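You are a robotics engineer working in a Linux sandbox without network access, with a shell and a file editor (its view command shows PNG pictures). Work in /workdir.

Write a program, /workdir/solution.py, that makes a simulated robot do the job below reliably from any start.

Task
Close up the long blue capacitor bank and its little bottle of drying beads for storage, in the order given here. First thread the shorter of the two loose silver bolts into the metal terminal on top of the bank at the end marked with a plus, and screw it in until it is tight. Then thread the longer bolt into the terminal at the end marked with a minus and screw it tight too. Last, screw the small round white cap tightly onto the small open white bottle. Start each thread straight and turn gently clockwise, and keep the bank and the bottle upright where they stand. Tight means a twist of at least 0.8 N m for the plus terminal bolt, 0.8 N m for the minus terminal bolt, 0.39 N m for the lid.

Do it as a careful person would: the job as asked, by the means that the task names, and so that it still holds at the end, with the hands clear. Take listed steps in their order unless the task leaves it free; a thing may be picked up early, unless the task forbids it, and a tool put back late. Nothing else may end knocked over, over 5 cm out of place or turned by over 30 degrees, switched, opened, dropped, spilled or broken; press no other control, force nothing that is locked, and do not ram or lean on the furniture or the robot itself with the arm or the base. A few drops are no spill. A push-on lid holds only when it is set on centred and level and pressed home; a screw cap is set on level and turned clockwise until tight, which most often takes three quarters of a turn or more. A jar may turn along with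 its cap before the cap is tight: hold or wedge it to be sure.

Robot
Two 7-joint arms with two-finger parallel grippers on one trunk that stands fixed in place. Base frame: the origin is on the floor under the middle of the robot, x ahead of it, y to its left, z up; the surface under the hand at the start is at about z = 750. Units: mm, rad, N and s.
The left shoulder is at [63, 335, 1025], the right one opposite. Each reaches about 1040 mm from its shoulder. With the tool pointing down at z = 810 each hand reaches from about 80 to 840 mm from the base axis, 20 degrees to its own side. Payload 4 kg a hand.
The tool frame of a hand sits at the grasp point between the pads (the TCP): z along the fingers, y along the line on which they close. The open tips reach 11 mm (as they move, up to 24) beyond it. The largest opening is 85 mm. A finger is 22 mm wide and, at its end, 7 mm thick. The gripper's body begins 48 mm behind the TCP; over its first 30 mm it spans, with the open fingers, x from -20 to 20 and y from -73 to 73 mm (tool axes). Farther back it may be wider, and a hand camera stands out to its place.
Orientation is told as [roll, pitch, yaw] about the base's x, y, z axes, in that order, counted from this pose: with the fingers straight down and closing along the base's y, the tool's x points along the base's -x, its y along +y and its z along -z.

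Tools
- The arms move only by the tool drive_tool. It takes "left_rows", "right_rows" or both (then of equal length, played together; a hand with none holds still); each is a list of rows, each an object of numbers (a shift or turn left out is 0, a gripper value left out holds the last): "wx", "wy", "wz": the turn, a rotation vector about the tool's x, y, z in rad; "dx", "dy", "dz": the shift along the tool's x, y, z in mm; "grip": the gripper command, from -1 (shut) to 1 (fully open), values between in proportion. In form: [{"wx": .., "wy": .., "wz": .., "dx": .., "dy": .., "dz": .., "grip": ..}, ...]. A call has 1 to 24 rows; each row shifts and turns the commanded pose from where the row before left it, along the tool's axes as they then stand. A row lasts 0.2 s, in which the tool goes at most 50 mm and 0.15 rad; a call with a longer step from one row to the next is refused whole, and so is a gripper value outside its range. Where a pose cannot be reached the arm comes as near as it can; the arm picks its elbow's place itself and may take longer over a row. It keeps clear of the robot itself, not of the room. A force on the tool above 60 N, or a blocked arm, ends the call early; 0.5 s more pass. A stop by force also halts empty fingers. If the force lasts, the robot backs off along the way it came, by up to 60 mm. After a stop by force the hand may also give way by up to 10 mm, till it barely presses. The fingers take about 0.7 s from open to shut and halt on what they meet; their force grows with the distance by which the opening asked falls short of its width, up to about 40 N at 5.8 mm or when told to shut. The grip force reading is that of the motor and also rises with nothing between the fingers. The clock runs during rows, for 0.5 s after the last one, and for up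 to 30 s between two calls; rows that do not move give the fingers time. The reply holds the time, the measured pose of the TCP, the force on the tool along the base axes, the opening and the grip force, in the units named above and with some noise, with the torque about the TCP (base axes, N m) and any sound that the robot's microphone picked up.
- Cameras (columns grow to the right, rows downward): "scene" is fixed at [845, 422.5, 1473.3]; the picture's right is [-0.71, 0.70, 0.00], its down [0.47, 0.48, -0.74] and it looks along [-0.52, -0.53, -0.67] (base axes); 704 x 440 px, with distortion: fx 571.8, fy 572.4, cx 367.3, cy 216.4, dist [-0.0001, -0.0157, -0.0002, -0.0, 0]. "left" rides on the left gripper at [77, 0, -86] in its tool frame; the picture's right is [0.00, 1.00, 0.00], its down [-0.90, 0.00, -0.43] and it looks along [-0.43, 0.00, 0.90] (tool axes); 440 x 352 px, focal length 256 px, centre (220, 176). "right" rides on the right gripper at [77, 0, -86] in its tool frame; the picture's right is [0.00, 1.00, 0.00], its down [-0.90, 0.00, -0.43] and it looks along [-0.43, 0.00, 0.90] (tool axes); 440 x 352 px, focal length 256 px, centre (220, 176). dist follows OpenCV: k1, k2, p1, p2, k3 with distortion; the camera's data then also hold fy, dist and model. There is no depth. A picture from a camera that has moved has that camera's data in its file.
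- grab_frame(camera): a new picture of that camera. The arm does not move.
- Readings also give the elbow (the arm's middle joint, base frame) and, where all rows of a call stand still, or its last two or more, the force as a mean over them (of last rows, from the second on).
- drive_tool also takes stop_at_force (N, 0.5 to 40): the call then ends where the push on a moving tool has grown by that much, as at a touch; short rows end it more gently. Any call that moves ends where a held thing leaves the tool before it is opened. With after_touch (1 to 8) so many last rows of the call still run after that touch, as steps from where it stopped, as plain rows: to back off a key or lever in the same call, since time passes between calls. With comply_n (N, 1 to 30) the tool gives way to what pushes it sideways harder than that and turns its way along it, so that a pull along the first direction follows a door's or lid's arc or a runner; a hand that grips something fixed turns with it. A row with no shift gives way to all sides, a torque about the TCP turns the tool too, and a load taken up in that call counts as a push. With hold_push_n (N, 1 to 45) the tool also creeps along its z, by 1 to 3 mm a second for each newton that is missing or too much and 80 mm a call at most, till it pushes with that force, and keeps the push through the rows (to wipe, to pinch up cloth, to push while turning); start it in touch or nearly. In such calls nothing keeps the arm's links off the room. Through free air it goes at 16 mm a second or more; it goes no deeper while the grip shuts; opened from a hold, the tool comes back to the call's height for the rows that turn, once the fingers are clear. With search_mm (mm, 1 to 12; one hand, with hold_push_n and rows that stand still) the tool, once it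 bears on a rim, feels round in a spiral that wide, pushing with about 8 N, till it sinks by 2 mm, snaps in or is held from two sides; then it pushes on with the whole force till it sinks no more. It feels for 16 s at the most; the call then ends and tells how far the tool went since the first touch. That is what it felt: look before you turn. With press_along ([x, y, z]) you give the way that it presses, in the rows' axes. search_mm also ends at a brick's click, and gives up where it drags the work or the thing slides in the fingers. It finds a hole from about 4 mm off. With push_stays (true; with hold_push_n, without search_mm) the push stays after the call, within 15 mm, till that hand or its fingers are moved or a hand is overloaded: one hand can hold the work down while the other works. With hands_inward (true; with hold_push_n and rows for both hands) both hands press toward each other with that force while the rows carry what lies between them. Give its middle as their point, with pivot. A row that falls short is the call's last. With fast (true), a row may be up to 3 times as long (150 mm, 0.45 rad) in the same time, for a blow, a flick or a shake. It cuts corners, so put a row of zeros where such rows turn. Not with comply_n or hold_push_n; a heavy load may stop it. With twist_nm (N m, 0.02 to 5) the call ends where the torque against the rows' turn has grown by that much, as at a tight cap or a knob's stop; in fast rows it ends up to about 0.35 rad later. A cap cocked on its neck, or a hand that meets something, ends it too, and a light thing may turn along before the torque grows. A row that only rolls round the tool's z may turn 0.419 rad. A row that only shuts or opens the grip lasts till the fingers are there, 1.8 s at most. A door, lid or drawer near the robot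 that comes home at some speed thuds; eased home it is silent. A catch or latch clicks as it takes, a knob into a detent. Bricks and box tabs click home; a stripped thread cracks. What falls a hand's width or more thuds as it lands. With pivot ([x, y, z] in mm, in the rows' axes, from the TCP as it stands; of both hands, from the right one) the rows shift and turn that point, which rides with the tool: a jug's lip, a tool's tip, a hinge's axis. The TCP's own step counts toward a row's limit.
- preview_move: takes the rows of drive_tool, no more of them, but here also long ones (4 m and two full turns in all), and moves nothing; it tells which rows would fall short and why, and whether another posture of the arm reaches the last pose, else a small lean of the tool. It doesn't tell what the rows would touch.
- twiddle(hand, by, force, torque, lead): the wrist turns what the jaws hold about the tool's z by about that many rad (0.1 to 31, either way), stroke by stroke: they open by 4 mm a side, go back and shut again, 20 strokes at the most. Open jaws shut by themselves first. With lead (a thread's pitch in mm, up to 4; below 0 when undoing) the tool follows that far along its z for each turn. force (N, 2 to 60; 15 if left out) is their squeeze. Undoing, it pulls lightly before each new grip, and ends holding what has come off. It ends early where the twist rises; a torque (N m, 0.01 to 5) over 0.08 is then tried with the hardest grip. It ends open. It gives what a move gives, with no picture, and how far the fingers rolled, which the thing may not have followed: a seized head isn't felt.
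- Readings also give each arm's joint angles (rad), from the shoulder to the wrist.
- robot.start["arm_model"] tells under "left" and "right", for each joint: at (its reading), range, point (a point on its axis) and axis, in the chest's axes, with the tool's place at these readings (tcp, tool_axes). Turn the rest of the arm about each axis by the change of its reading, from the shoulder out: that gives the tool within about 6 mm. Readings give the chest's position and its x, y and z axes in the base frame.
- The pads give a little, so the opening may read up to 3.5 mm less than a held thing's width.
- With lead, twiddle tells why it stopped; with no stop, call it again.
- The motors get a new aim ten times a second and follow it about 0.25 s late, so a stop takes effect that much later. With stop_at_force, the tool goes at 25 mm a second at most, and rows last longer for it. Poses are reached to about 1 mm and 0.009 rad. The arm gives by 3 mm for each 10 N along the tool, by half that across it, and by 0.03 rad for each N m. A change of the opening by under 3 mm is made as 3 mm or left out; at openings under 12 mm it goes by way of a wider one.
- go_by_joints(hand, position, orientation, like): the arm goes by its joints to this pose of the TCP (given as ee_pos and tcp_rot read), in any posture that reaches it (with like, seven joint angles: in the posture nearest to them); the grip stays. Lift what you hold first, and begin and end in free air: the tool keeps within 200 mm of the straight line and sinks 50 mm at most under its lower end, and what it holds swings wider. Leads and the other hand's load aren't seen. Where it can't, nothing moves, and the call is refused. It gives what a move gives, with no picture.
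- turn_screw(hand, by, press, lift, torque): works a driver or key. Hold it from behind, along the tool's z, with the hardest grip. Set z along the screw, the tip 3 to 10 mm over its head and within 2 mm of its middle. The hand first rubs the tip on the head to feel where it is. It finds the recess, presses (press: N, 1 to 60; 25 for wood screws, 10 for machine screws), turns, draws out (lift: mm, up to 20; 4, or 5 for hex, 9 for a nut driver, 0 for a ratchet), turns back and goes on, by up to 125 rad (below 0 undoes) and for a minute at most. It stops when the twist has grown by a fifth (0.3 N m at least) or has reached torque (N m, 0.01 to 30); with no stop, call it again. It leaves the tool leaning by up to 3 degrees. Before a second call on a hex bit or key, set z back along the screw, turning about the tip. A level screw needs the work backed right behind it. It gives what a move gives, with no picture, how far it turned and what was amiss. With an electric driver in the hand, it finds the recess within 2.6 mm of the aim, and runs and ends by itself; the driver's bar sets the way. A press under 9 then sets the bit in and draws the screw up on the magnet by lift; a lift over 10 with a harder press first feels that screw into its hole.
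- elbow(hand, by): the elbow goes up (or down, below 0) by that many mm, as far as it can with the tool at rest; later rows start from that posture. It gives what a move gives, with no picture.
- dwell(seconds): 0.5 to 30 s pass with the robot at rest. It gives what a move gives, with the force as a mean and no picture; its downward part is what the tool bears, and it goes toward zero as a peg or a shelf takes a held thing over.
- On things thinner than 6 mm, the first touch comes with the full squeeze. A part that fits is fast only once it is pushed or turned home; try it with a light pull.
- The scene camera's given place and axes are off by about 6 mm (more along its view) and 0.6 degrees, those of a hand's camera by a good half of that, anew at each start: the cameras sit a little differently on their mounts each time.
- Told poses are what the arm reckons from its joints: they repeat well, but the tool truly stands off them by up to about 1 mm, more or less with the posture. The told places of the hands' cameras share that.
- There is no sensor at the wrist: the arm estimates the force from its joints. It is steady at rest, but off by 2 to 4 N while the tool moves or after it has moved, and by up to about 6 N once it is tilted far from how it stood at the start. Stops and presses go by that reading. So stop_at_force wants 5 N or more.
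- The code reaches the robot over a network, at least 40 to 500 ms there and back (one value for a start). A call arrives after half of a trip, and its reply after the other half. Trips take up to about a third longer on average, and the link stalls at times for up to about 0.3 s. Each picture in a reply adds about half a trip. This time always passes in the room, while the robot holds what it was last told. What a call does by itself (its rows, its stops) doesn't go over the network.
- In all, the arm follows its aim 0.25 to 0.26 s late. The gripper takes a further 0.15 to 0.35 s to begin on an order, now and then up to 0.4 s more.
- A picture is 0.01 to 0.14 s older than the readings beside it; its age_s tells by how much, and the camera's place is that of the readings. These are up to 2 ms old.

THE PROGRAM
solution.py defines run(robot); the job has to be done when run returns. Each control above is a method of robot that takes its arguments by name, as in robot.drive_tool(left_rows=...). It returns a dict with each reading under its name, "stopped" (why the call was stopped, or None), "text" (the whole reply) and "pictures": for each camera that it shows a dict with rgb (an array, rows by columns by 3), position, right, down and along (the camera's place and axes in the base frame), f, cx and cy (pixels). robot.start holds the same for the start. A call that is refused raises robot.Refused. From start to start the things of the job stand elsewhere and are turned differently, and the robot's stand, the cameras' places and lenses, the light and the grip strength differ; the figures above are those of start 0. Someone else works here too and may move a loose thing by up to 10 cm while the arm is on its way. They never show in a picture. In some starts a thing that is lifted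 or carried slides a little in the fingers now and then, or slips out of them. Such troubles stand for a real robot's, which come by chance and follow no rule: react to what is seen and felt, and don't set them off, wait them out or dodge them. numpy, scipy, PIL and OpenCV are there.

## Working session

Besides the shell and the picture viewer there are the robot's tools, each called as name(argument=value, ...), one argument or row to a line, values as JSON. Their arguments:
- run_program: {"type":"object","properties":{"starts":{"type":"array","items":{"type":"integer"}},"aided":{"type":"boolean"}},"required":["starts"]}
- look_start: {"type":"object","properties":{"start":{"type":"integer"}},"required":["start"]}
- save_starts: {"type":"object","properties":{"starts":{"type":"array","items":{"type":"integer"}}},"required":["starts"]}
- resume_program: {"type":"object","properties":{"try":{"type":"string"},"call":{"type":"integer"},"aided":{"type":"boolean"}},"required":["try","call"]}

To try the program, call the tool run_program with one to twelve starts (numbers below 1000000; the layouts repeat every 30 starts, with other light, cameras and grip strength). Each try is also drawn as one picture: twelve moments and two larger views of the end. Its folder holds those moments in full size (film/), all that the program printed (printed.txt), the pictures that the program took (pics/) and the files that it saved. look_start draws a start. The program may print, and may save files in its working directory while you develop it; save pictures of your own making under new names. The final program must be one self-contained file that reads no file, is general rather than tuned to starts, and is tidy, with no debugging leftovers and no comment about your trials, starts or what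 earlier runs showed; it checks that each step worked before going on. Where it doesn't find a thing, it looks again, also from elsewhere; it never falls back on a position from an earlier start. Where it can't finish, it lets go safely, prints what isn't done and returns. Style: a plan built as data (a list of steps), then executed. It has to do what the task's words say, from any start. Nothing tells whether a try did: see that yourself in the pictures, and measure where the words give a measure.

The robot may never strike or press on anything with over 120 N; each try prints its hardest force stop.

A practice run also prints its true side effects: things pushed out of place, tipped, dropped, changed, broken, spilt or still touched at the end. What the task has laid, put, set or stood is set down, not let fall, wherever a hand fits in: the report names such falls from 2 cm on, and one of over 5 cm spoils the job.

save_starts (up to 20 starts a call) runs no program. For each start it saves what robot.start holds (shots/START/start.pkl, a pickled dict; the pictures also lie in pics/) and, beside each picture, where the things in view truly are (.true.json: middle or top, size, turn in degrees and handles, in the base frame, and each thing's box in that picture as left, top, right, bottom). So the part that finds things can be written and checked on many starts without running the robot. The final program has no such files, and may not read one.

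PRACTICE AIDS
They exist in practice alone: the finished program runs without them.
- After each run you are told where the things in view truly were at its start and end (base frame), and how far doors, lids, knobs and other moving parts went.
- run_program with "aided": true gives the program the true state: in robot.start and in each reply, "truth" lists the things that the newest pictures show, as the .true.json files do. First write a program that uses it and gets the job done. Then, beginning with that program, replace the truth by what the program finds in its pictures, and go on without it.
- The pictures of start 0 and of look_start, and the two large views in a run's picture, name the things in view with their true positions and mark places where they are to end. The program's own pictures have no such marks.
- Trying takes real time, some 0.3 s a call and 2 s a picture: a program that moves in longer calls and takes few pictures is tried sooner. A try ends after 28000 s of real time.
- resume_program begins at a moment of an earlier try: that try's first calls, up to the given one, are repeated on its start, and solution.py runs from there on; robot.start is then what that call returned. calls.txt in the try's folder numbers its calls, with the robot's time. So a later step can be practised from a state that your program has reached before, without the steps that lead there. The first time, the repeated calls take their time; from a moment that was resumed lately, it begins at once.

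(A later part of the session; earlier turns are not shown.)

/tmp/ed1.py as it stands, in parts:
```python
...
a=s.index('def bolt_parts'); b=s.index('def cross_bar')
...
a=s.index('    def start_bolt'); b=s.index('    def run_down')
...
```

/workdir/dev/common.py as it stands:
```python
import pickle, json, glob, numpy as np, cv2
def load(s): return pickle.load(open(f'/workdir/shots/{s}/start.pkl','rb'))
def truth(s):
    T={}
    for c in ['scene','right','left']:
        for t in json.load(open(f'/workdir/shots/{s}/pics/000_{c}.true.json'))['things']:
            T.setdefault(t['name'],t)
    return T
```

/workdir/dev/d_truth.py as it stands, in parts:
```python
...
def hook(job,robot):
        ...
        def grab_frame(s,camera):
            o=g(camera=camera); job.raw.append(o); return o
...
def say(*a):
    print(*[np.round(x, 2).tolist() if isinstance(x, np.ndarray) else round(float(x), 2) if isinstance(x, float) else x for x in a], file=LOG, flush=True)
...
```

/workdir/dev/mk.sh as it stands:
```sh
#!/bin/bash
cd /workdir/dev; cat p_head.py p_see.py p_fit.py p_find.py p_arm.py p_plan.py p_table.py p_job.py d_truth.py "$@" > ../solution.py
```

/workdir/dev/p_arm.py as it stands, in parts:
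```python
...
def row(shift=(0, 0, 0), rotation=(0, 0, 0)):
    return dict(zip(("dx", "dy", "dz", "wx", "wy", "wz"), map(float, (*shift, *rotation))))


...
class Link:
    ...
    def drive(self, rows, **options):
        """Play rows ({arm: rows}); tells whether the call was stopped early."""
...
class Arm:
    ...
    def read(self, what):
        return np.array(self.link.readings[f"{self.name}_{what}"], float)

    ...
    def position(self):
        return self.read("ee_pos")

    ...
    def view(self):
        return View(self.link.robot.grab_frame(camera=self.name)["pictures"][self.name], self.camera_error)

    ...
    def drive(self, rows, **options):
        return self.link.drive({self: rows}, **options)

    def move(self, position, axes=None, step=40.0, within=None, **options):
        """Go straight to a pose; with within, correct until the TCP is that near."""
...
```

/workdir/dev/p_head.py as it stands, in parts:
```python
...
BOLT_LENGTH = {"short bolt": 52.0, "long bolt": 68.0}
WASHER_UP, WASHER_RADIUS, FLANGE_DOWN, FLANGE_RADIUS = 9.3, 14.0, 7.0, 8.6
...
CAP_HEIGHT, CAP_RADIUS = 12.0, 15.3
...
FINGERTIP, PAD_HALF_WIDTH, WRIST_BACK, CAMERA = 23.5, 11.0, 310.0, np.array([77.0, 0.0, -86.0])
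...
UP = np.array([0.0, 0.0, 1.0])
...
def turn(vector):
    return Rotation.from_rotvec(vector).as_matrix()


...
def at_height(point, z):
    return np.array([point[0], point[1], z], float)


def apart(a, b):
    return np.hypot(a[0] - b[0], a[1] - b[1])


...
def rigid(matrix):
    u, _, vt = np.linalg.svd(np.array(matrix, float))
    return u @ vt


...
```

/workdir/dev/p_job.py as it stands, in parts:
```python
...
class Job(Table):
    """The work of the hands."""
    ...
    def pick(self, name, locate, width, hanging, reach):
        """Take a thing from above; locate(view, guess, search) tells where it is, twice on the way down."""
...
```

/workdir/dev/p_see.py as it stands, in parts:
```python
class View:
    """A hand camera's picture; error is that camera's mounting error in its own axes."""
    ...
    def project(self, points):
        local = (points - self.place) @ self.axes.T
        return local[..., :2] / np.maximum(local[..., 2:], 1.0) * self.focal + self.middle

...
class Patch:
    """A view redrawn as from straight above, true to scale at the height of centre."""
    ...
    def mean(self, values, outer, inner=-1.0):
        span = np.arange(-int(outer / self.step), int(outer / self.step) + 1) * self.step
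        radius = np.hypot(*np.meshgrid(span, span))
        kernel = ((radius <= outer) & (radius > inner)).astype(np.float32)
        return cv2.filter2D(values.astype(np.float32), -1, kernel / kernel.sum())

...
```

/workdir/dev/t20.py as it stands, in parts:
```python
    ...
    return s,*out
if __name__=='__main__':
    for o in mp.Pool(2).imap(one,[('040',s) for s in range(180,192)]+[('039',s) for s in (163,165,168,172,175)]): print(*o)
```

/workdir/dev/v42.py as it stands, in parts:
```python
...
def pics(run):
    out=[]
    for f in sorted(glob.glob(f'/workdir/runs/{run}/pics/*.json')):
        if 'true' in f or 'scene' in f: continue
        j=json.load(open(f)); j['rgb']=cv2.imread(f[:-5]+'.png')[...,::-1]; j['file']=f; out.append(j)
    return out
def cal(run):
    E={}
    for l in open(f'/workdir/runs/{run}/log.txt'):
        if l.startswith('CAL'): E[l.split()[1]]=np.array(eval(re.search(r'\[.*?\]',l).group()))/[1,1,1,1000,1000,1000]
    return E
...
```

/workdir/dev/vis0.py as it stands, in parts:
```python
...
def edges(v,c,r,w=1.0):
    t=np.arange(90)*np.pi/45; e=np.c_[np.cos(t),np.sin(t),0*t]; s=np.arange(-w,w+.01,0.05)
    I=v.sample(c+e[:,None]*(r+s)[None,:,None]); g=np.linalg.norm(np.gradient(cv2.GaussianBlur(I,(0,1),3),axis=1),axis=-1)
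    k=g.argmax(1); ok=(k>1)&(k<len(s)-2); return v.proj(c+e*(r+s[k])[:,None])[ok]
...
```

View /tmp/a.png

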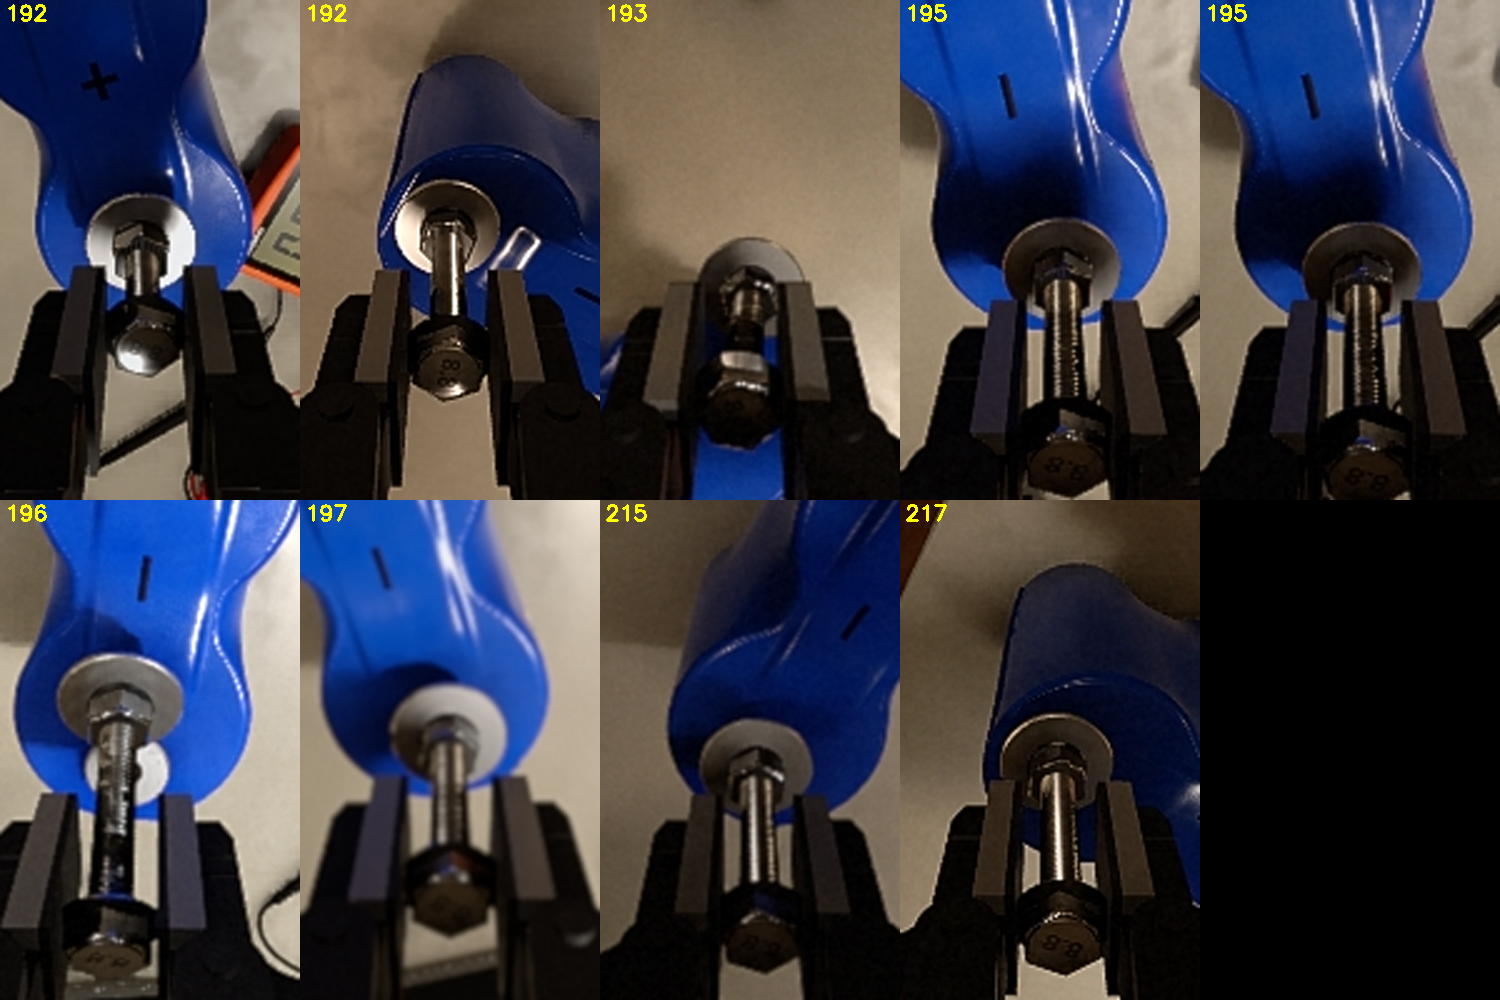

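```bash
cd /workdir/dev; cat lib.py; grep -l "slipped from" /workdir/runs/*/printed.txt | head -20; cat > mkheld.py <<'E'
from v42 import *
import pickle
CAM=np.array([[0,1,0],[-0.9,0,-0.43],[-0.43,0,0.9]]); CAM=rigid(CAM)
def hand(j):
    A=rigid([j['right'],j['down'],j['along']]); R=A.T@CAM
    return np.array(j['position'])-R@CAMERA,R
out=[]
for d in sorted(glob.glob('/workdir/runs/04[02]_start*')):
    run=d.split('/')[-1]
    try: L=open(d+'/log.txt').read().split('\n')
    except: continue
    E=cal(run)
    if len(E)<2: continue
    P=pics(run); used=set()
    for i,l in enumerate(L):
        if l.startswith('  pick '): pick=l.split()
        if 'sight terminal' in l or ('set the cap' in L[i-2] and 'sight cap' in l):
            iscap='sight cap' in l
            p=np.array(eval(re.search(r'\[.*?\]',l).group()))
            name='cap' if iscap else pick[1]+' bolt'; side=pick[2] if iscap else pick[3]; depth=float(pick[-1])
            for k,j in enumerate(P):
                if k in used or side not in j['file'][-12:]: continue
                t,R=hand(j); tip=t+FINGERTIP*R[:,2]
                z=878 if iscap else 893+12+BOLT_LENGTH[name]-7
                if abs(tip[2]-z)<3.5 and abs(apart(tip,p)-(0 if iscap else 25))<8:
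                    used.add(k); j=dict(j); j['png']=cv2.imencode('.png',j.pop('rgb'))[1]
                    out.append(dict(run=run,name=name,picture=j,error=E[side],position=t,axes=R,depth=depth,note=(L[i+1][:18]+' '+L[i+2][-3:]).strip())); break
            else: print('none',run,l[:60])
pickle.dump(out,open('held.pkl','wb')); print(len(out))
E
python mkheld.py
```

```text
import sys; sys.path.insert(0,'/workdir/dev')
from common import *
for _f in 'p_head p_see p_fit p_find p_arm p_plan p_table p_job d_truth'.split(): exec(compile(open(f'/workdir/dev/{_f}.py').read(),_f+'.py','exec'))
class Fake:
    def __init__(s,n): s.start=load(n); s.start['truth']=list(truth(n).values())
def fakejob(n):
    job=Job(Fake(n)); job.raw=[]; job.T=truth_places(job); return job
67
```

```bash
cd /workdir/dev; cat > t24.py <<'E'
from lib import *
import pickle,time
def held_pose(view, grip, axis, hinge, rims, slides=np.arange(-10, 22.1, 0.5), tilts=np.radians(np.arange(-40, 41))):
    across = np.cross(hinge, axis)
    patch = Patch(view, grip, 60, 0.4)
    total=0
    slide, tilt = np.meshgrid(slides, tilts)
    rot = turn(tilts[:, None] * hinge)
    for height, radius, a0, a1, w in rims:
        t=np.linspace(a0,a1,25)[:,None]
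        rim = height * axis + radius * (np.cos(t) * across + np.sin(t) * hinge)
        pts = grip - slides[None, :, None, None] * axis + (rim @ np.swapaxes(rot, 1, 2))[:, None]
        rays = pts - view.place
        flat = view.place + rays * (grip[2] - view.place[2]) / rays[..., 2:]
        pix = np.rint((flat - patch.points[0, 0])[..., :2] / patch.step).astype(int).clip(0, len(patch.points) - 1)
        tangent = np.gradient(flat[..., 0] + 1j * flat[..., 1], axis=-1)
        total = total + w*(-patch.edges[pix[..., 1], pix[..., 0]] * np.conj(tangent / abs(tangent)) ** 2).real.mean(-1)
    i,j=np.unravel_index(total.argmax(), total.shape)
    return total.max(), slides[j], tilts[i], total
def rims_of(name):
    if name=='cap': return [(0,CAP_RADIUS,-np.pi,np.pi,.7),(-CAP_HEIGHT,CAP_RADIUS,-1.1,1.1,.3)]
    w=WASHER_UP+FLANGE_DOWN-BOLT_LENGTH[name]
    return [(w-0.8,WASHER_RADIUS,-1.7,1.7,.7),(0,FLANGE_RADIUS,-np.pi,np.pi,.3)]
if __name__=='__main__':
    ims=[]
    for h in pickle.load(open('held.pkl','rb')):
        j=h['picture']; j['rgb']=cv2.imdecode(j['png'],1); v=View(j,h['error']); R=h['axes']
        grip=h['position']+(FINGERTIP-h['depth'])*R[:,2]
        hinge=R[:,1]; assert np.cross(hinge,UP)@R[:,0]>0 or True
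        if np.cross(hinge,UP)@R[:,0]<0: hinge=-hinge
        t0=time.time(); sc,s,th,tot=held_pose(v,grip,UP,hinge,rims_of(h['name']))
        print(h['run'][-3:],h['name'][:5],'dip %.0f'%np.degrees(np.arcsin(-R[2,2])),'%.2f slide %.1f tilt %.0f'%(sc,s,np.degrees(th)),h['note'])
E
python t24.py | sort -k2,2 -s | cut -c1-90
```

```text
180 cap dip 90 0.40 slide -0.5 tilt 2 cap top 820.6 of 0 0
181 cap dip 90 0.38 slide -0.5 tilt -4 cap top 820.5 of 0 0
183 cap dip 90 0.47 slide -1.5 tilt -4 cap top 820.5 of 0 0
184 cap dip 90 0.54 slide -1.5 tilt -4 cap top 820.6 of 0 0
186 cap dip 90 0.48 slide -2.0 tilt -2 cap top 820.3 of 0 0
188 cap dip 90 0.47 slide -1.5 tilt -4 cap top 820.5 of 0 0
189 cap dip 90 0.41 slide -4.0 tilt -7 cap top 820.7 of 0 0
190 cap dip 90 0.47 slide 2.5 tilt 27 cap top 825.8 of  []
192 cap dip 90 0.35 slide -3.5 tilt -11 cap top 820.7 of 0 0
194 cap dip 90 0.41 slide -1.5 tilt -4 cap top 820.5 of 0 0
195 cap dip 90 0.46 slide -4.0 tilt -3 cap top 823.5 of  []
197 cap dip 90 0.49 slide -5.0 tilt -2 cap top 823.6 of  []
198 cap dip 90 0.39 slide -3.0 tilt -3 cap top 820.7 of 0 0
199 cap dip 90 0.35 slide -1.5 tilt -4 cap top 820.6 of 0 0
212 cap dip 90 0.43 slide 9.5 tilt 27 cap top 828.7 of  []
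215 cap dip 90 0.38 slide -5.0 tilt -3 SETBACK the left h ble
215 cap dip 90 0.40 slide -2.5 tilt -1 cap top 820.2 of 0 0
217 cap dip 90 0.51 slide -5.5 tilt -2 cap top 822.1 of 0 0
217 cap dip 90 0.52 slide -1.5 tilt -3 cap top 820.8 of 0 0
221 cap dip 90 0.55 slide -2.0 tilt -2 cap top 825.7 of  []
180 long  dip 90 0.51 slide -5.5 tilt 0 touch slid -0.1  0 0
181 long  dip 64 0.42 slide -1.0 tilt 1 touch slid -0.1  0 0
183 long  dip 73 0.44 slide 7.5 tilt 4 touch slid -0.4  0 0
184 long  dip 90 0.48 slide 1.0 tilt 2 touch slid -0.4  0 0
186 long  dip 90 0.40 slide -4.0 tilt -3 touch slid -0.0  0 0
188 long  dip 90 0.46 slide -3.0 tilt 1 touch slid 0.1 [ 0 0
189 long  dip 90 0.50 slide -5.5 tilt -2 touch slid -0.3  0 0
190 long  dip 72 0.48 slide 9.0 tilt 5 touch slid -0.2  0 0
192 long  dip 90 0.28 slide -5.0 tilt -7 touch slid 10.6  0 0
192 long  dip 90 0.41 slide 17.5 tilt 5 touch slid 0.6 [ 0 0
193 long  dip 56 0.29 slide -0.5 tilt -29 touch slid -5.9   23
194 long  dip 90 0.31 slide 16.0 tilt 26 touch slid -0.1  0 0
195 long  dip 90 0.42 slide 22.0 tilt 13 touch slid -1.6  0 0
195 long  dip 90 0.35 slide 21.5 tilt 32 touch slid -2.2  0 0
195 long  dip 90 0.36 slide -10.0 tilt -3 touch slid -0.1  0 0
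196 long  dip 90 0.47 slide -6.0 tilt -2 touch slid -0.4   15
197 long  dip 89 0.50 slide 0.5 tilt -2 touch slid 3.4 [ 0 0
197 long  dip 90 0.54 slide 2.0 tilt -2 touch slid 0.3 [ 0 0
198 long  dip 90 0.46 slide -2.0 tilt -1 touch slid 0.3 [ 0 0
199 long  dip 90 0.48 slide -1.0 tilt -1 touch slid -0.4  0 0
212 long  dip 90 0.39 slide 18.5 tilt 11 touch slid -0.5  0 0
215 long  dip 90 0.51 slide 2.0 tilt 3 touch slid -3.0  0 0
215 long  dip 90 0.39 slide 14.0 tilt 9 touch slid 0.3 [ 0 0
217 long  dip 90 0.40 slide 2.0 tilt 6 touch slid -5.3  0 0
217 long  dip 90 0.53 slide -7.0 tilt 1 touch slid 0.0 [ 0 0
221 long  dip 73 0.49 slide 22.0 tilt 5 touch slid -0.4  0 0
180 short dip 90 0.37 slide -2.0 tilt 1 touch slid 0.2 [ 0 0
181 short dip 64 0.50 slide 8.0 tilt 5 touch slid -0.2  0 0
183 short dip 90 0.38 slide 17.5 tilt 40 touch slid -0.3  0 0
184 short dip 90 0.43 slide 4.0 tilt 6 touch slid 0.2 [ 0 0
186 short dip 90 0.41 slide 19.0 tilt 18 touch slid -0.0  0 0
188 short dip 90 0.27 slide -4.5 tilt 22 touch slid -0.2  0 5
189 short dip 90 0.38 slide 21.5 tilt 28 touch slid -0.2  0 0
190 short dip 90 0.44 slide 19.0 tilt 30 touch slid 1.1 [ 0 0
192 short dip 90 0.31 slide -1.0 tilt -11 touch slid 14.8  0 1
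192 short dip 90 0.29 slide 9.0 tilt 40 touch slid -0.2  0 0
193 short dip 90 0.44 slide -2.0 tilt 2 touch slid -0.0  0 0
194 short dip 64 0.49 slide 9.5 tilt 4 touch slid -0.5  0 0
195 short dip 90 0.34 slide 21.5 tilt 33 touch slid 0.9 [ 0 0
196 short dip 90 0.31 slide 19.5 tilt 23 touch slid -0.1  0 0
197 short dip 90 0.37 slide 21.0 tilt 29 touch slid -0.2  0 0
198 short dip 90 0.43 slide 17.5 tilt 18 touch slid 0.4 [ 0 0
199 short dip 90 0.36 slide 16.0 tilt 40 touch slid -0.3  0 0
212 short dip 64 0.43 slide -1.0 tilt 2 touch slid -0.2  0 0
215 short dip 64 0.37 slide 7.5 tilt 5 touch slid -0.1  0 0
217 short dip 55 0.43 slide 21.0 tilt 0 touch slid 1.1 [ 0 0
221 short dip 90 0.39 slide 21.0 tilt 20 touch slid -0.4  0 0
```

```bash
cd /workdir/dev; cat > t25.py <<'E'
from t24 import *
import sys
H=pickle.load(open('held.pkl','rb')); ims=[]
want=[('196','long'),('193','long'),('188','short'),('194','long'),('183','short'),('189','short'),('192','short'),('221','long'),('190','cap'),('212','cap'),('221','cap'),('189','cap')]
for r,n in want:
    h=next(h for h in H if h['run'].endswith(r) and h['name'].startswith(n))
    j=h['picture']; j['rgb']=cv2.imdecode(j['png'],1); v=View(j,h['error']); R=h['axes']
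    grip=h['position']+(FINGERTIP-h['depth'])*R[:,2]
    im=cv2.resize(j['rgb'][100:300,170:270],None,fx=2.5,fy=2.5,interpolation=cv2.INTER_CUBIC)
    for hh,rad,a0,a1,w in rims_of(h['name']):
        t=np.linspace(a0,a1,13)[:,None]
        for p in v.project(grip+hh*UP+rad*(np.cos(t)*np.cross(-R[:,1],UP)*np.sign(np.cross(-R[:,1],UP)@R[:,0])+np.sin(t)*R[:,1])):
            cv2.circle(im,tuple(np.rint((p-[170,100]+0.5)*2.5-0.5).astype(int).tolist()),1,(0,255,0),-1)
    cv2.putText(im,r+n,(5,20),0,0.7,(255,255,0),2); ims.append(im)
cv2.imwrite('/tmp/a.png',np.vstack([np.hstack(ims[i:i+6]) for i in range(0,len(ims),6)])[...,::-1])
E
python t25.py
```

```text
(no output)
```

View /tmp/a.png

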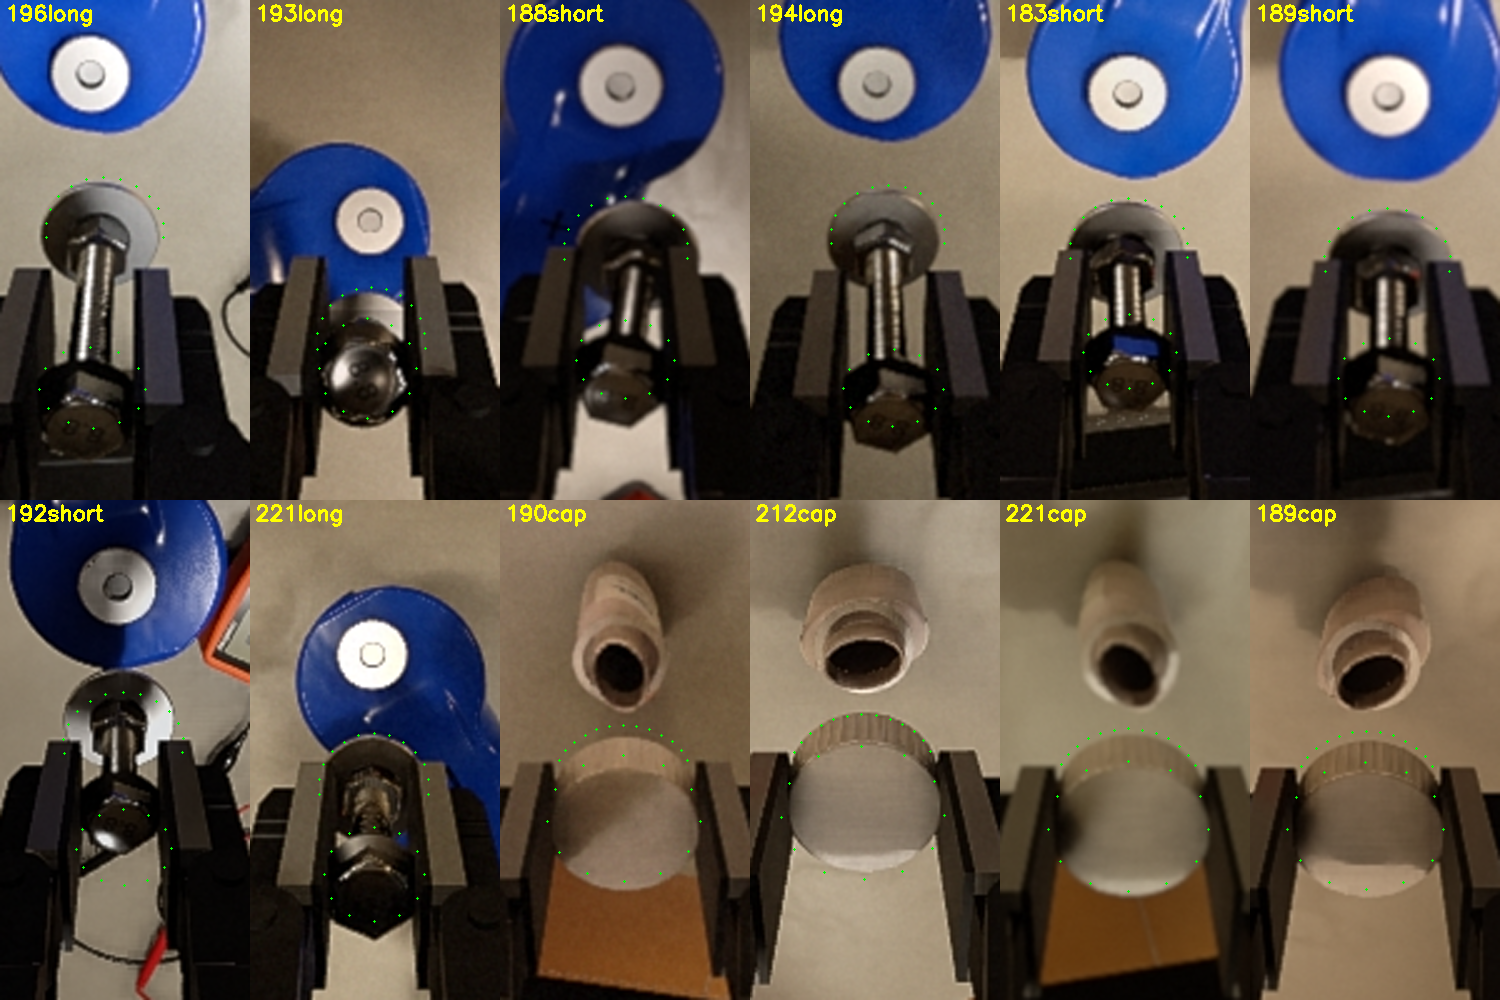

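```bash
cd /workdir/dev; sed -e "s/^want=.*/want=[('192','long'),('195','long'),('197','long'),('215','long'),('217','long'),('198','long'),('199','long'),('180','long'),('190','short'),('217','short'),('195','cap'),('217','cap')]/" t25.py > t26.py; python t26.py; cd ../runs; awk '$1>749 && $1<775' 042_start196/trace.txt | cut -c1-190;  awk '$1>725 && $1<750' 042_start193/trace.txt | cut -c1-190
```

```text
749.9 drive r 4 [379.6, 31.9, 835.6] [0, 0, -131] [0.5, 0.7, -0.5, 1.7, 0.4, 0.9, -0.4] el [297, -197, 1346] F [0.5, -0.3, -0.8] 16.9  
751.6 drive r 5 [379.9, 31.7, 990.0] [0, 0, -131] [0.5, 0.5, -0.6, 1.4, 0.3, 1.3, -0.3] el [250, -241, 1390] F [1.8, 0.8, 0.8] 16.9  
754.5 drive r 11 [604.9, -262.8, 987.7] [0, 0, -80] [-0.2, 0.7, -0.8, 1.2, 0.5, 1.4, 1.3] el [328, -405, 1340] F [1.3, 0.9, 0.3] 16.9  
755.6 drive r 2 [604.7, -262.2, 989.6] [0, 0, -80] [-0.2, 0.7, -0.8, 1.2, 0.5, 1.4, 1.3] el [328, -405, 1341] F [1.6, 0.3, -0.6] 16.9  
758.2 drive r 2 [594.2, -237.6, 968.1] [0, 0, -80] [-0.2, 0.7, -0.8, 1.2, 0.5, 1.4, 1.2] el [330, -397, 1340] F [1.4, -0.7, -0.3] 16.9  
759.3 drive r 2 [595.7, -237.8, 969.1] [0, 0, -80] [-0.2, 0.7, -0.8, 1.2, 0.5, 1.4, 1.2] el [330, -395, 1341] F [0.3, 0.9, 0.0] 16.9  
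764.4 drive r 24 [596.1, -238.1, 953.4] [0, 0, -80] [-0.2, 0.7, -0.8, 1.3, 0.5, 1.3, 1.2] el [334, -396, 1337] F [2.7, 0.3, 1.3] 16.9 stopped in row 22 (right hand): the force on the tool ch
770.0 drive r 23 [594.7, -237.9, 947.8] [0, 0, 100] [0.2, 0.6, 0.1, 1.3, -0.0, 1.2, -1.5] el [305, -286, 1364] F [1.1, 0.4, 5.8] 16.6  
772.7 drive r 10 [594.4, -238.2, 952.9] [0, 0, 100] [0.2, 0.6, 0.1, 1.3, -0.0, 1.2, -1.5] el [303, -287, 1366] F [1.2, -0.2, -0.8] 16.6  
773.8 drive r 2 [594.6, -238.1, 957.2] [0, 0, 100] [0.2, 0.6, 0.1, 1.3, -0.0, 1.3, -1.5] el [301, -287, 1367] F [1.8, 0.7, -1.5] 16.6  
725.2 drive r 4 [379.2, -121.0, 836.2] [0, 34, 93] [1.1, 0.8, 0.3, 1.7, 0.2, 1.1, -2.5] el [201, -72, 1326] F [1.1, 1.2, 0.9] 16.8  
727.4 drive r 7 [380.1, -121.0, 1042.3] [-1, 34, 93] [1.1, 0.5, 0.4, 1.4, 0.3, 1.7, -2.3] el [153, -153, 1395] F [-0.6, 2.0, 1.0] 16.8  
732.7 drive r 23 [656.5, -219.9, 1039.2] [0, 35, -106] [-0.3, 0.7, -0.4, 1.2, -0.4, 1.2, 1.4] el [301, -412, 1360] F [0.8, -0.5, 1.7] 16.8  
734.0 drive r 3 [655.8, -220.0, 985.5] [0, 34, -107] [-0.3, 0.7, -0.4, 1.3, -0.4, 1.1, 1.5] el [313, -417, 1350] F [0.1, 0.8, 1.0] 16.8  
736.7 drive r 2 [666.1, -186.8, 968.9] [0, 34, -106] [-0.2, 0.7, -0.4, 1.3, -0.4, 1.0, 1.4] el [329, -404, 1340] F [0.1, 2.1, -0.6] 16.8  
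742.6 drive r 24 [665.9, -187.0, 947.9] [0, 34, -106] [-0.3, 0.8, -0.4, 1.3, -0.4, 1.0, 1.5] el [336, -408, 1333] F [-0.3, 0.9, 2.1] 16.3 stopped in row 24 (right hand): the force on the too
744.0 drive r 2 [665.8, -187.1, 952.0] [0, 34, -106] [-0.3, 0.7, -0.4, 1.3, -0.4, 1.0, 1.5] el [334, -407, 1335] F [0.9, 0.9, 0.7] 16.3  
745.1 drive r 2 [668.9, -177.2, 951.9] [0, 34, -106] [-0.2, 0.8, -0.4, 1.3, -0.4, 1.0, 1.4] el [337, -402, 1333] F [0.6, 2.0, 0.9] 16.3  
747.1 drive r 4 [668.7, -178.1, 1041.8] [0, 35, -107] [-0.2, 0.7, -0.4, 1.1, -0.4, 1.2, 1.3] el [313, -394, 1355] F [-1.8, 2.8, 1.9] 16.3  
```

View /tmp/a.png

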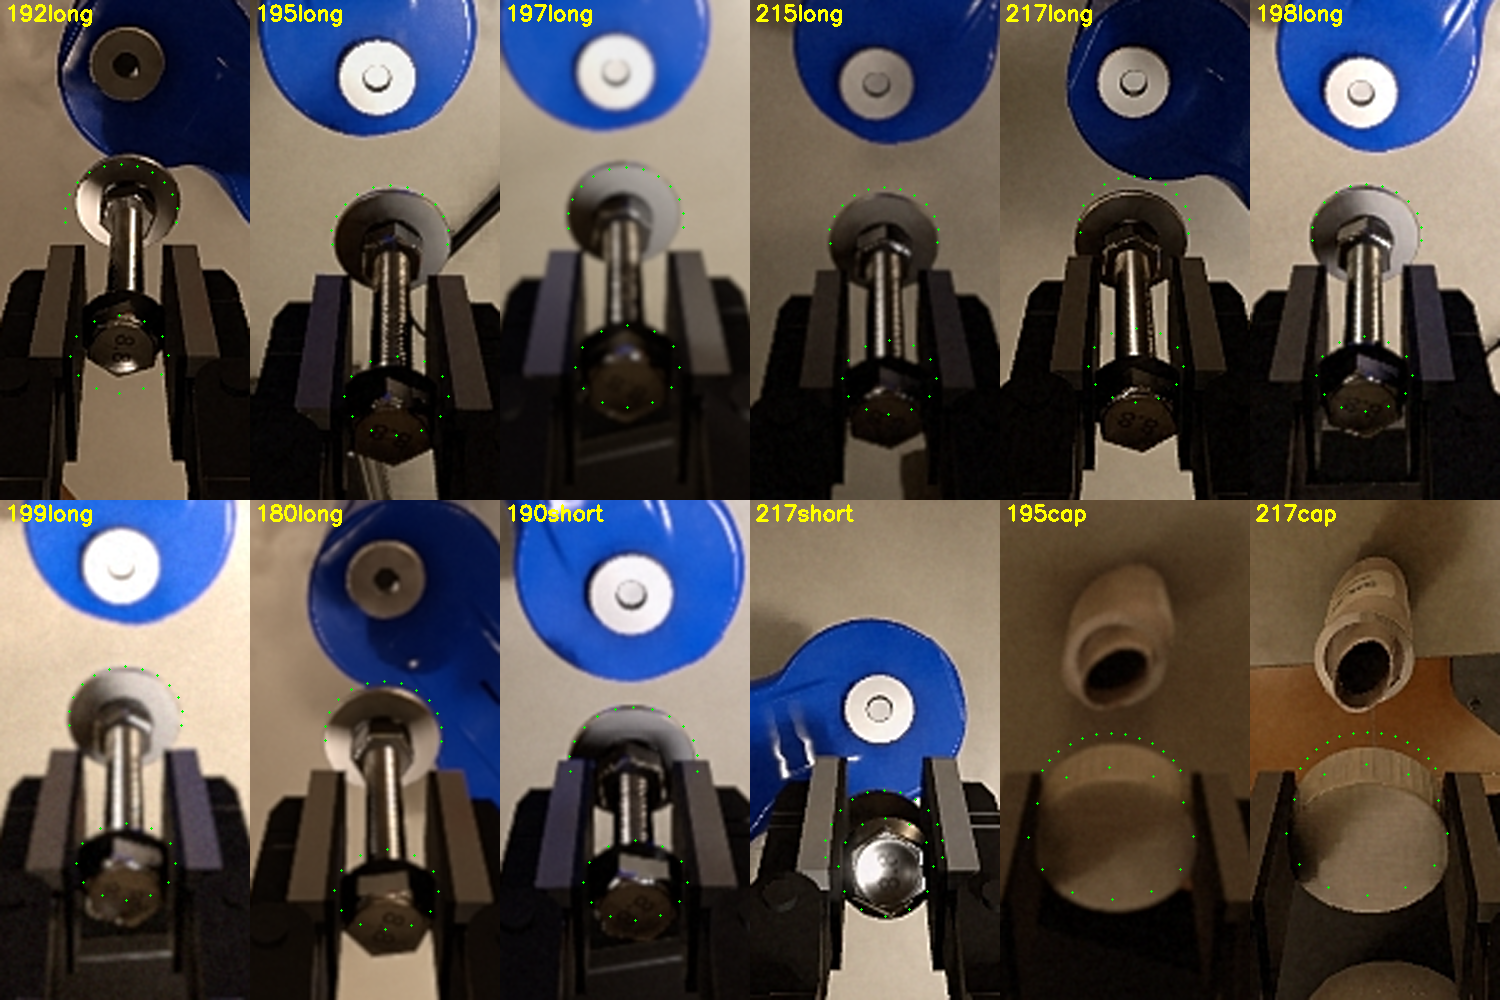

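```bash
cd /workdir/runs; grep -h "touch slid" 04[02]_start*/log.txt | sed -E 's/.*touch slid ([-0-9.]+) \[[^]]*\] yaw \[[^,]*, ([^,]*),[^]]*\] F (\[[^]]*\]).*stopped in row ([0-9]+).*/\4 slid \1 lean \2 F \3/' | sort -n | awk '{printf "%s | ", $0; if (NR%3==0) print ""}'; grep -A3 "touch slid" 040_start188/log.txt | head -4 | cut -c1-180
```

```text
5 slid 10.6 lean 0.0 F [-2.9, -0.5, 1.5] | 6 slid 14.8 lean -0.11 F [0.3, -0.2, 1.0] | 15 slid 1.1 lean 0.23 F [2.0, 0.8, -0.2] | 
16 slid -0.1 lean 0.11 F [0.7, -0.7, 0.2] | 16 slid -0.1 lean 0.23 F [2.0, -0.5, 1.0] | 16 slid -0.2 lean 17.42 F [1.4, 0.8, -0.7] | 
16 slid -0.4 lean 17.07 F [-3.4, 0.3, 1.7] | 16 slid 0.1 lean 0.17 F [-1.7, 0.4, -1.0] | 16 slid 0.2 lean 0.23 F [-0.9, 1.1, 0.7] | 
16 slid 0.3 lean -0.23 F [-2.3, 0.4, 1.9] | 16 slid 0.6 lean 0.23 F [-2.7, 1.9, 2.5] | 16 slid 0.9 lean 0.11 F [0.6, -0.9, 2.7] | 
17 slid -0.0 lean -0.11 F [2.0, 0.2, 3.7] | 17 slid -0.0 lean 0.0 F [-1.0, 1.3, -1.7] | 17 slid -0.1 lean 0.29 F [-0.8, -0.2, 1.5] | 
17 slid -0.2 lean 0.11 F [-1.0, 0.6, 0.7] | 17 slid -0.3 lean 0.4 F [-0.4, 0.3, 1.7] | 17 slid -0.4 lean 0.11 F [-0.9, -0.6, 0.5] | 
17 slid -0.4 lean 0.11 F [-2.9, 2.2, 2.2] | 17 slid 0.0 lean -0.11 F [-1.5, -0.6, -2.3] | 17 slid 0.3 lean 0.0 F [1.7, -1.6, 3.0] | 
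18 slid 3.4 lean -0.52 F [-0.5, -0.3, 0.5] | 19 slid -0.2 lean 0.11 F [-1.6, -1.7, 2.1] | 19 slid -3.0 lean 0.17 F [0.6, 0.9, 1.8] | 
20 slid -0.1 lean 0.11 F [0.1, -0.1, 0.3] | 20 slid -0.1 lean 25.9 F [0.0, -0.9, 1.4] | 20 slid -0.2 lean 0.0 F [0.4, 1.1, 2.5] | 
20 slid -0.2 lean 26.01 F [-0.4, -0.1, -0.8] | 20 slid -0.3 lean 0.11 F [-0.1, 1.9, 0.0] | 20 slid -0.3 lean 0.11 F [-0.8, -1.0, 2.7] | 
20 slid -0.4 lean -0.11 F [1.1, 0.8, 2.4] | 20 slid -0.5 lean -0.4 F [-0.3, 1.9, 0.1] | 20 slid -1.6 lean -0.11 F [0.5, -1.2, 2.9] | 
20 slid 0.3 lean 0.11 F [1.0, -0.8, 1.1] | 20 slid 0.4 lean 0.0 F [-0.1, -0.2, 0.3] | 20 slid 1.1 lean 34.09 F [-2.0, -0.8, -3.0] | 
21 slid -0.0 lean 0.0 F [-0.5, -1.0, 1.7] | 21 slid -0.1 lean 25.9 F [-0.4, -0.9, -0.1] | 21 slid -0.2 lean 0.17 F [-0.5, 0.2, 0.3] | 
21 slid -0.4 lean 17.02 F [0.1, -1.0, 1.4] | 21 slid -0.5 lean 26.01 F [2.9, -1.0, -0.7] | 22 slid -0.4 lean -0.06 F [2.7, 0.3, 1.3] | 
22 slid 0.2 lean 0.17 F [0.4, -1.0, -0.8] | 23 slid -0.2 lean 26.13 F [-0.5, -0.1, 0.7] | 23 slid -2.2 lean -0.11 F [-0.2, 0.4, 1.6] | 
24 slid -5.3 lean 0.11 F [1.5, -0.8, -2.3] | 24 slid -5.9 lean 34.26 F [-0.3, 0.9, 2.1] |   touch slid -0.2 [574.8, 58.1, 937.7] yaw [-0.11, 0.17, -52.88] F [-0.5, 0.2, 0.3] T [-0.16, 0.08, -0.06] 16.8 stopped in row 21 (r []
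      truth plus terminal bolt [577.0, 58.0, 919.0] -168.0 5
  turned [575.7, 58.3, 935.0] yaw [0.0, 0.17, 127.2] F [-1.4, -3.0, 3.5] T [-0.05, 0.16, 0.25] 16.5  []
  pulled [575.7, 58.3, 935.0] yaw [0.06, 0.29, 127.02] F [-0.6, -3.2, -12.9] T [-0.02, 0.16, 0.27] 16.5  []
```

```bash
cd /workdir/dev; cat e42.py; cat e41.py | head -40; grep CAL ../runs/042_start19[36]/log.txt | cut -c1-150; awk '$2>748 && $2<766' ../runs/042_start196/calls.txt | cut -c1-100;  awk '$2>725 && $2<744' ../runs/042_start193/calls.txt | cut -c1-100
```

```text
def twist_probe(self, centres, hold):
    angles={arm:arm.angle for arm in centres}; turner=self.stance[0].turner
    def gauge():
        R=[]
        for _ in range(3):
            self.link.drive({arm:[{}]*3 for arm in centres})
            R.append([arm.twist(c) for arm,c in centres.items()]+[np.degrees(arm.angle) for arm in centres])
        return np.array(R)
    say('PROBE start',yaws(self,turner)[:3])
    for total in [0.03,0.06,0.06,0.09,0.09,0.12,0.12,0.15,0.15,0.18,0.18,0.21,0.21,0.25,0.3,0.4,0.15,0.15]:
        for arm in centres: arm.take('washer',28)
        g0=gauge()
        self.link.drive({arm:arm.rows_about(c,total,step=0.016) for arm,c in centres.items()})
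        g1=gauge()
        self.link.drive({arm:[grip_row(hold.opening),{},{}] for arm in centres})
        g2=gauge()
        say('PROBE',total,'before',g0.mean(0)[:2],'held',g1[:,:2].T,'open',g2.mean(0)[:2],'diff',(g1-g2).mean(0)[:2],'sum',float((g1-g2).mean(0)[:2].sum()),'spring',(g1-g2).mean(0)[2:],yaws(self,turner)[:3])
        self.link.drive({arm:arm.rows_about(c,wrap(arm.angle-angles[arm]))+[{}] for arm,c in centres.items()})
    return 1.0
Job.twist_washer=twist_probe
def run(robot):
    job=Job(robot); hook(job,robot)
    job.survey(); job.find_cap(); job.calibrate('left'); job.calibrate('right'); truth_places(job)
    for f in (job.pick_bolt,job.start_bolt,job.run_down,job.tighten_bolt): f('short bolt','plus')

def run(robot):
    job=Job(robot); hook(job,robot)
    job.survey(); job.find_cap(); job.calibrate('left'); job.calibrate('right'); T=truth_places(job)
    DATA={}
    def pack(views):
        out=[]
        for v in views:
            p=dict(v.picture); p['png']=cv2.imencode('.png',np.asarray(p.pop('rgb')))[1]
            arm=next(a for a,q in job.pictures if q is v.picture)
            out.append((p,arm.camera_error))
        return out
    def now(first):
        T={}
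        for o in job.raw[first:]:
            for t in o.get('truth',[]): T[t['name']]=t
        return T
    def save(): pickle.dump(DATA,open('ident.pkl','wb'))
    DATA['T']=T; DATA['places']=dict(job.places); DATA['survey']=pack(job.views()); DATA['close']=[]
    views=job.views()
    found=sorted((max((standing_match(views,p,L) for L in (52,68)),key=by_score) for p in spots(views,'bolt') if all(apart(p,job.places[n])>28 for n in ('cap','bottle','short bolt','long bolt'))),key=by_score,reverse=True)
    for name,p in [(n,job.places[n]) for n in BOLT_LENGTH]+[('false',f[1]) for f in found[:3]]:
        try:
            vs=job.look_closely(p,SLANT); DATA['close'].append((name,p,pack(vs)))
            say(name,p,[round(float(standing_match(vs,p,L)[0]),2) for L in (52,68)])
        except Setback as e: say('SETBACK',e)
    save()
    rng=np.random.default_rng(int(abs(job.places['plus'][0])*10))
    DATA['drops']={}
    for bolt,term in (('short bolt','plus'),('long bolt','minus'),('cap','bottle')):
        try:
            start=job.places[bolt]
            job.pick_bolt(bolt,term) if bolt!='cap' else job.pick_cap()
            arm=job.carrier(); u=rng.uniform(0.1,1.0); p=start+u*(job.places[term]-start)
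            job.travel(arm,at_height(p,job.floor(start,job.places[term])+arm.hanging),arm.axes)
            DATA['drops'][bolt]=arm.position; say('drop',bolt,u,arm.position)
            arm.let_go(); job.park(arm)
        except Setback as e:
            say('SETBACK',e); job.back_off()
    first=len(job.raw); job.survey(); T2=now(first); DATA['T2']=T2; DATA['survey2']=pack(job.views()); DATA['close2']=[]
../runs/042_start193/log.txt:CAL left [1.13, -2.37, 4.75, 2.33, -1.89, 2.0] [370.09, 20.6, 762.0] 0.16
../runs/042_start193/log.txt:CAL right [1.69, 0.81, -3.16, 3.7, 0.78, -2.05] [369.81, 19.52, 762.0] 0.35
../runs/042_start196/log.txt:CAL left [-1.89, 3.23, 8.63, 1.4, -8.15, -0.7] [369.61, 170.53, 762.0] 0.11
../runs/042_start196/log.txt:CAL right [6.49, -0.15, 5.98, 4.81, 8.46, -2.62] [370.28, 171.96, 762.0] 0.61
301 748.4 s drive_tool
302 749.9 s drive_tool
303 751.6 s drive_tool
304 754.5 s drive_tool
305 755.6 s drive_tool
306 755.8 s grab_frame
307 758.2 s drive_tool
308 759.3 s drive_tool
309 764.4 s drive_tool
310 764.6 s grab_frame
300 725.2 s drive_tool
301 727.4 s drive_tool
302 732.7 s drive_tool
303 734.0 s drive_tool
304 734.2 s grab_frame
305 736.7 s drive_tool
306 742.6 s drive_tool
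307 742.8 s grab_frame
```

```bash
cd /workdir/dev; cat > e43.py <<'E'

def run(robot):
    job=Job(robot); hook(job,robot); arm=job.arms[1]; P=arm.position.copy(); A=arm.axes
    def tilt(): 
        return [(t['centre'],t['tilt']) for t in robot.grab_frame(camera='right')['truth'] if t['name']=='minus terminal bolt']
    for step,force,back in [(0.5,5,4),(0.5,5,5),(0.3,5,3),(0.3,4,3),(0.5,4,4),(0.5,3,4),(1,5,6),(1,5,7),(1,4,6)]:
        arm.move(at_height(P,954+back+3),A,within=0.7); arm.drive([row(-UP@arm.axes)]*3+[{}])
        z=arm.position[2]; f=arm.read('contact_force')
        arm.drive([row(-step*UP@arm.axes)]*24,stop_at_force=force)
        say(step,force,'from',z,f,'to',arm.position,arm.link.readings['stopped'],tilt())
        if step==0.5 and back==4 and force==5: say(arm.link.readings['text'][:1500])
    arm.move(at_height(P,957),A,within=0.7)
    for i in range(12):
        arm.drive([row(-UP@arm.axes),{},{}])
        say(i,arm.position,arm.read('contact_force'),tilt())
E
./mk.sh e43.py
```

```text
(no output)
```

resume_program(
  try="042_start196",
  call=308,
  aided=true,
)

```text
start 196: the program ran to its end; ended at 842 s after 65 calls; force stops 0; side effects: minus bolt is still touched; picture: runs/043_start196/film.png
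truly, at the start (base frame, mm): supercapacitor bank middle [589.0, -72.0, 821.0], turned -87.0 degrees; silica gel bottle middle [461.0, 497.0, 782.0], turned -72.0 degrees; black box lid middle [626.0, -534.0, 813.0], turned 105.0 degrees; black storage box middle [626.0, -534.0, 789.0], turned 105.0 degrees; disc case lid middle [628.0, -540.0, 760.0], turned to -0.0 degrees (shut 0.0, open 175.0); clear disc case middle [628.0, -540.0, 754.0], turned 105.0 degrees; blank disc middle [713.0, -671.0, 811.0], turned -150.0 degrees; blank disc middle [713.0, -670.0, 809.0], turned 170.0 degrees; blank disc middle [713.0, -670.0, 807.0], turned 90.0 degrees; shrink-wrapped pack of blank discs middle [714.0, -671.0, 782.0], turned 90.0 degrees; offcut of white wire middle [694.0, -719.0, 778.0]; disc spindle middle [714.0, -671.0, 804.0], turned 90.0 degrees; black test probe middle [728.0, -343.0, 756.0], turned 57.0 degrees; red test probe middle [772.0, -403.0, 758.0], turned 89.0 degrees; black probe lead middle [772.0, -393.0, 754.0]; power strip switch middle [823.0, -578.0, 767.0], turned to -11.0 degrees (shut -11.0, open 11.0)
truly, at the end (base frame, mm): supercapacitor bank middle [588.0, -71.0, 821.0], turned -88.0 degrees; silica gel bottle middle [461.0, 497.0, 782.0], turned -72.0 degrees; minus terminal bolt middle [594.0, -236.0, 927.0], turned 140.0 degrees; minus terminal nut middle [594.0, -233.0, 908.0], turned to 90.0 degrees (shut 0.0, open 12470.0); minus spring washer middle [593.0, -233.0, 904.0], slid to 0.3 (shut 0.0, open 44.0); minus terminal washer middle [593.0, -233.0, 902.0], slid to -0.2 (shut 0.0, open 43.0); multimeter hold button middle [773.0, -207.0, 781.0], slid to -0.0 (shut 0.0, open 2.0); black probe-end clip lever middle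 [758.0, -281.0, 761.0], turned to 3.1 degrees (shut 0.0, open 38.0); black test probe middle [728.0, -343.0, 756.0], turned 57.0 degrees; black probe-end clip middle [759.0, -278.0, 755.0], turned -101.0 degrees; multimeter middle [789.0, -185.0, 766.0], turned 83.0 degrees; multimeter range dial middle [806.0, -187.0, 784.0], turned to 54.0 degrees (shut 0.0, open 180.0); red probe-end clip lever middle [774.0, -333.0, 764.0], turned to 3.4 degrees (shut 0.0, open 38.0); red probe-end clip middle [777.0, -330.0, 758.0], turned -95.0 degrees; pen pot middle [595.0, 620.0, 799.0], turned 90.0 degrees; red banana plug middle [846.0, -201.0, 783.0], turned 83.0 degrees
truly, parts that move: disc case lid turns from 0 (shut) to 175 (open) degrees: -0 at the start, -0 to -0 on the way, -0 at the end; power strip switch turns from -11 (shut) to 11 (open) degrees: -11 at the start, -11 to -11 on the way, -11 at the end; minus terminal nut turns from 0 (shut) to 12470 (open) degrees: 90 at the start, 90 to 90 on the way, 90 at the end; minus terminal washer slides from 0 (shut) to 43 (open) mm: -0.2 at the start, -0.2 to -0.2 on the way, -0.2 at the end; plus terminal washer slides from 0 (shut) to 27 (open) mm: -0.2 at the start, -0.2 to -0 on the way, -0.1 at the end; black probe-end clip lever turns from 0 (shut) to 38 (open) degrees: 3.1 at the start, 3.1 to 3.1 on the way, 3.1 at the end; red probe-end clip lever turns from 0 (shut) to 38 (open) degrees: 3.4 at the start, 3.4 to 3.4 on the way, 3.4 at the end; multimeter range dial turns from 0 (shut) to 180 (open) degrees: 54 at the start, 54 to 54 on the way, 54 at the end
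```

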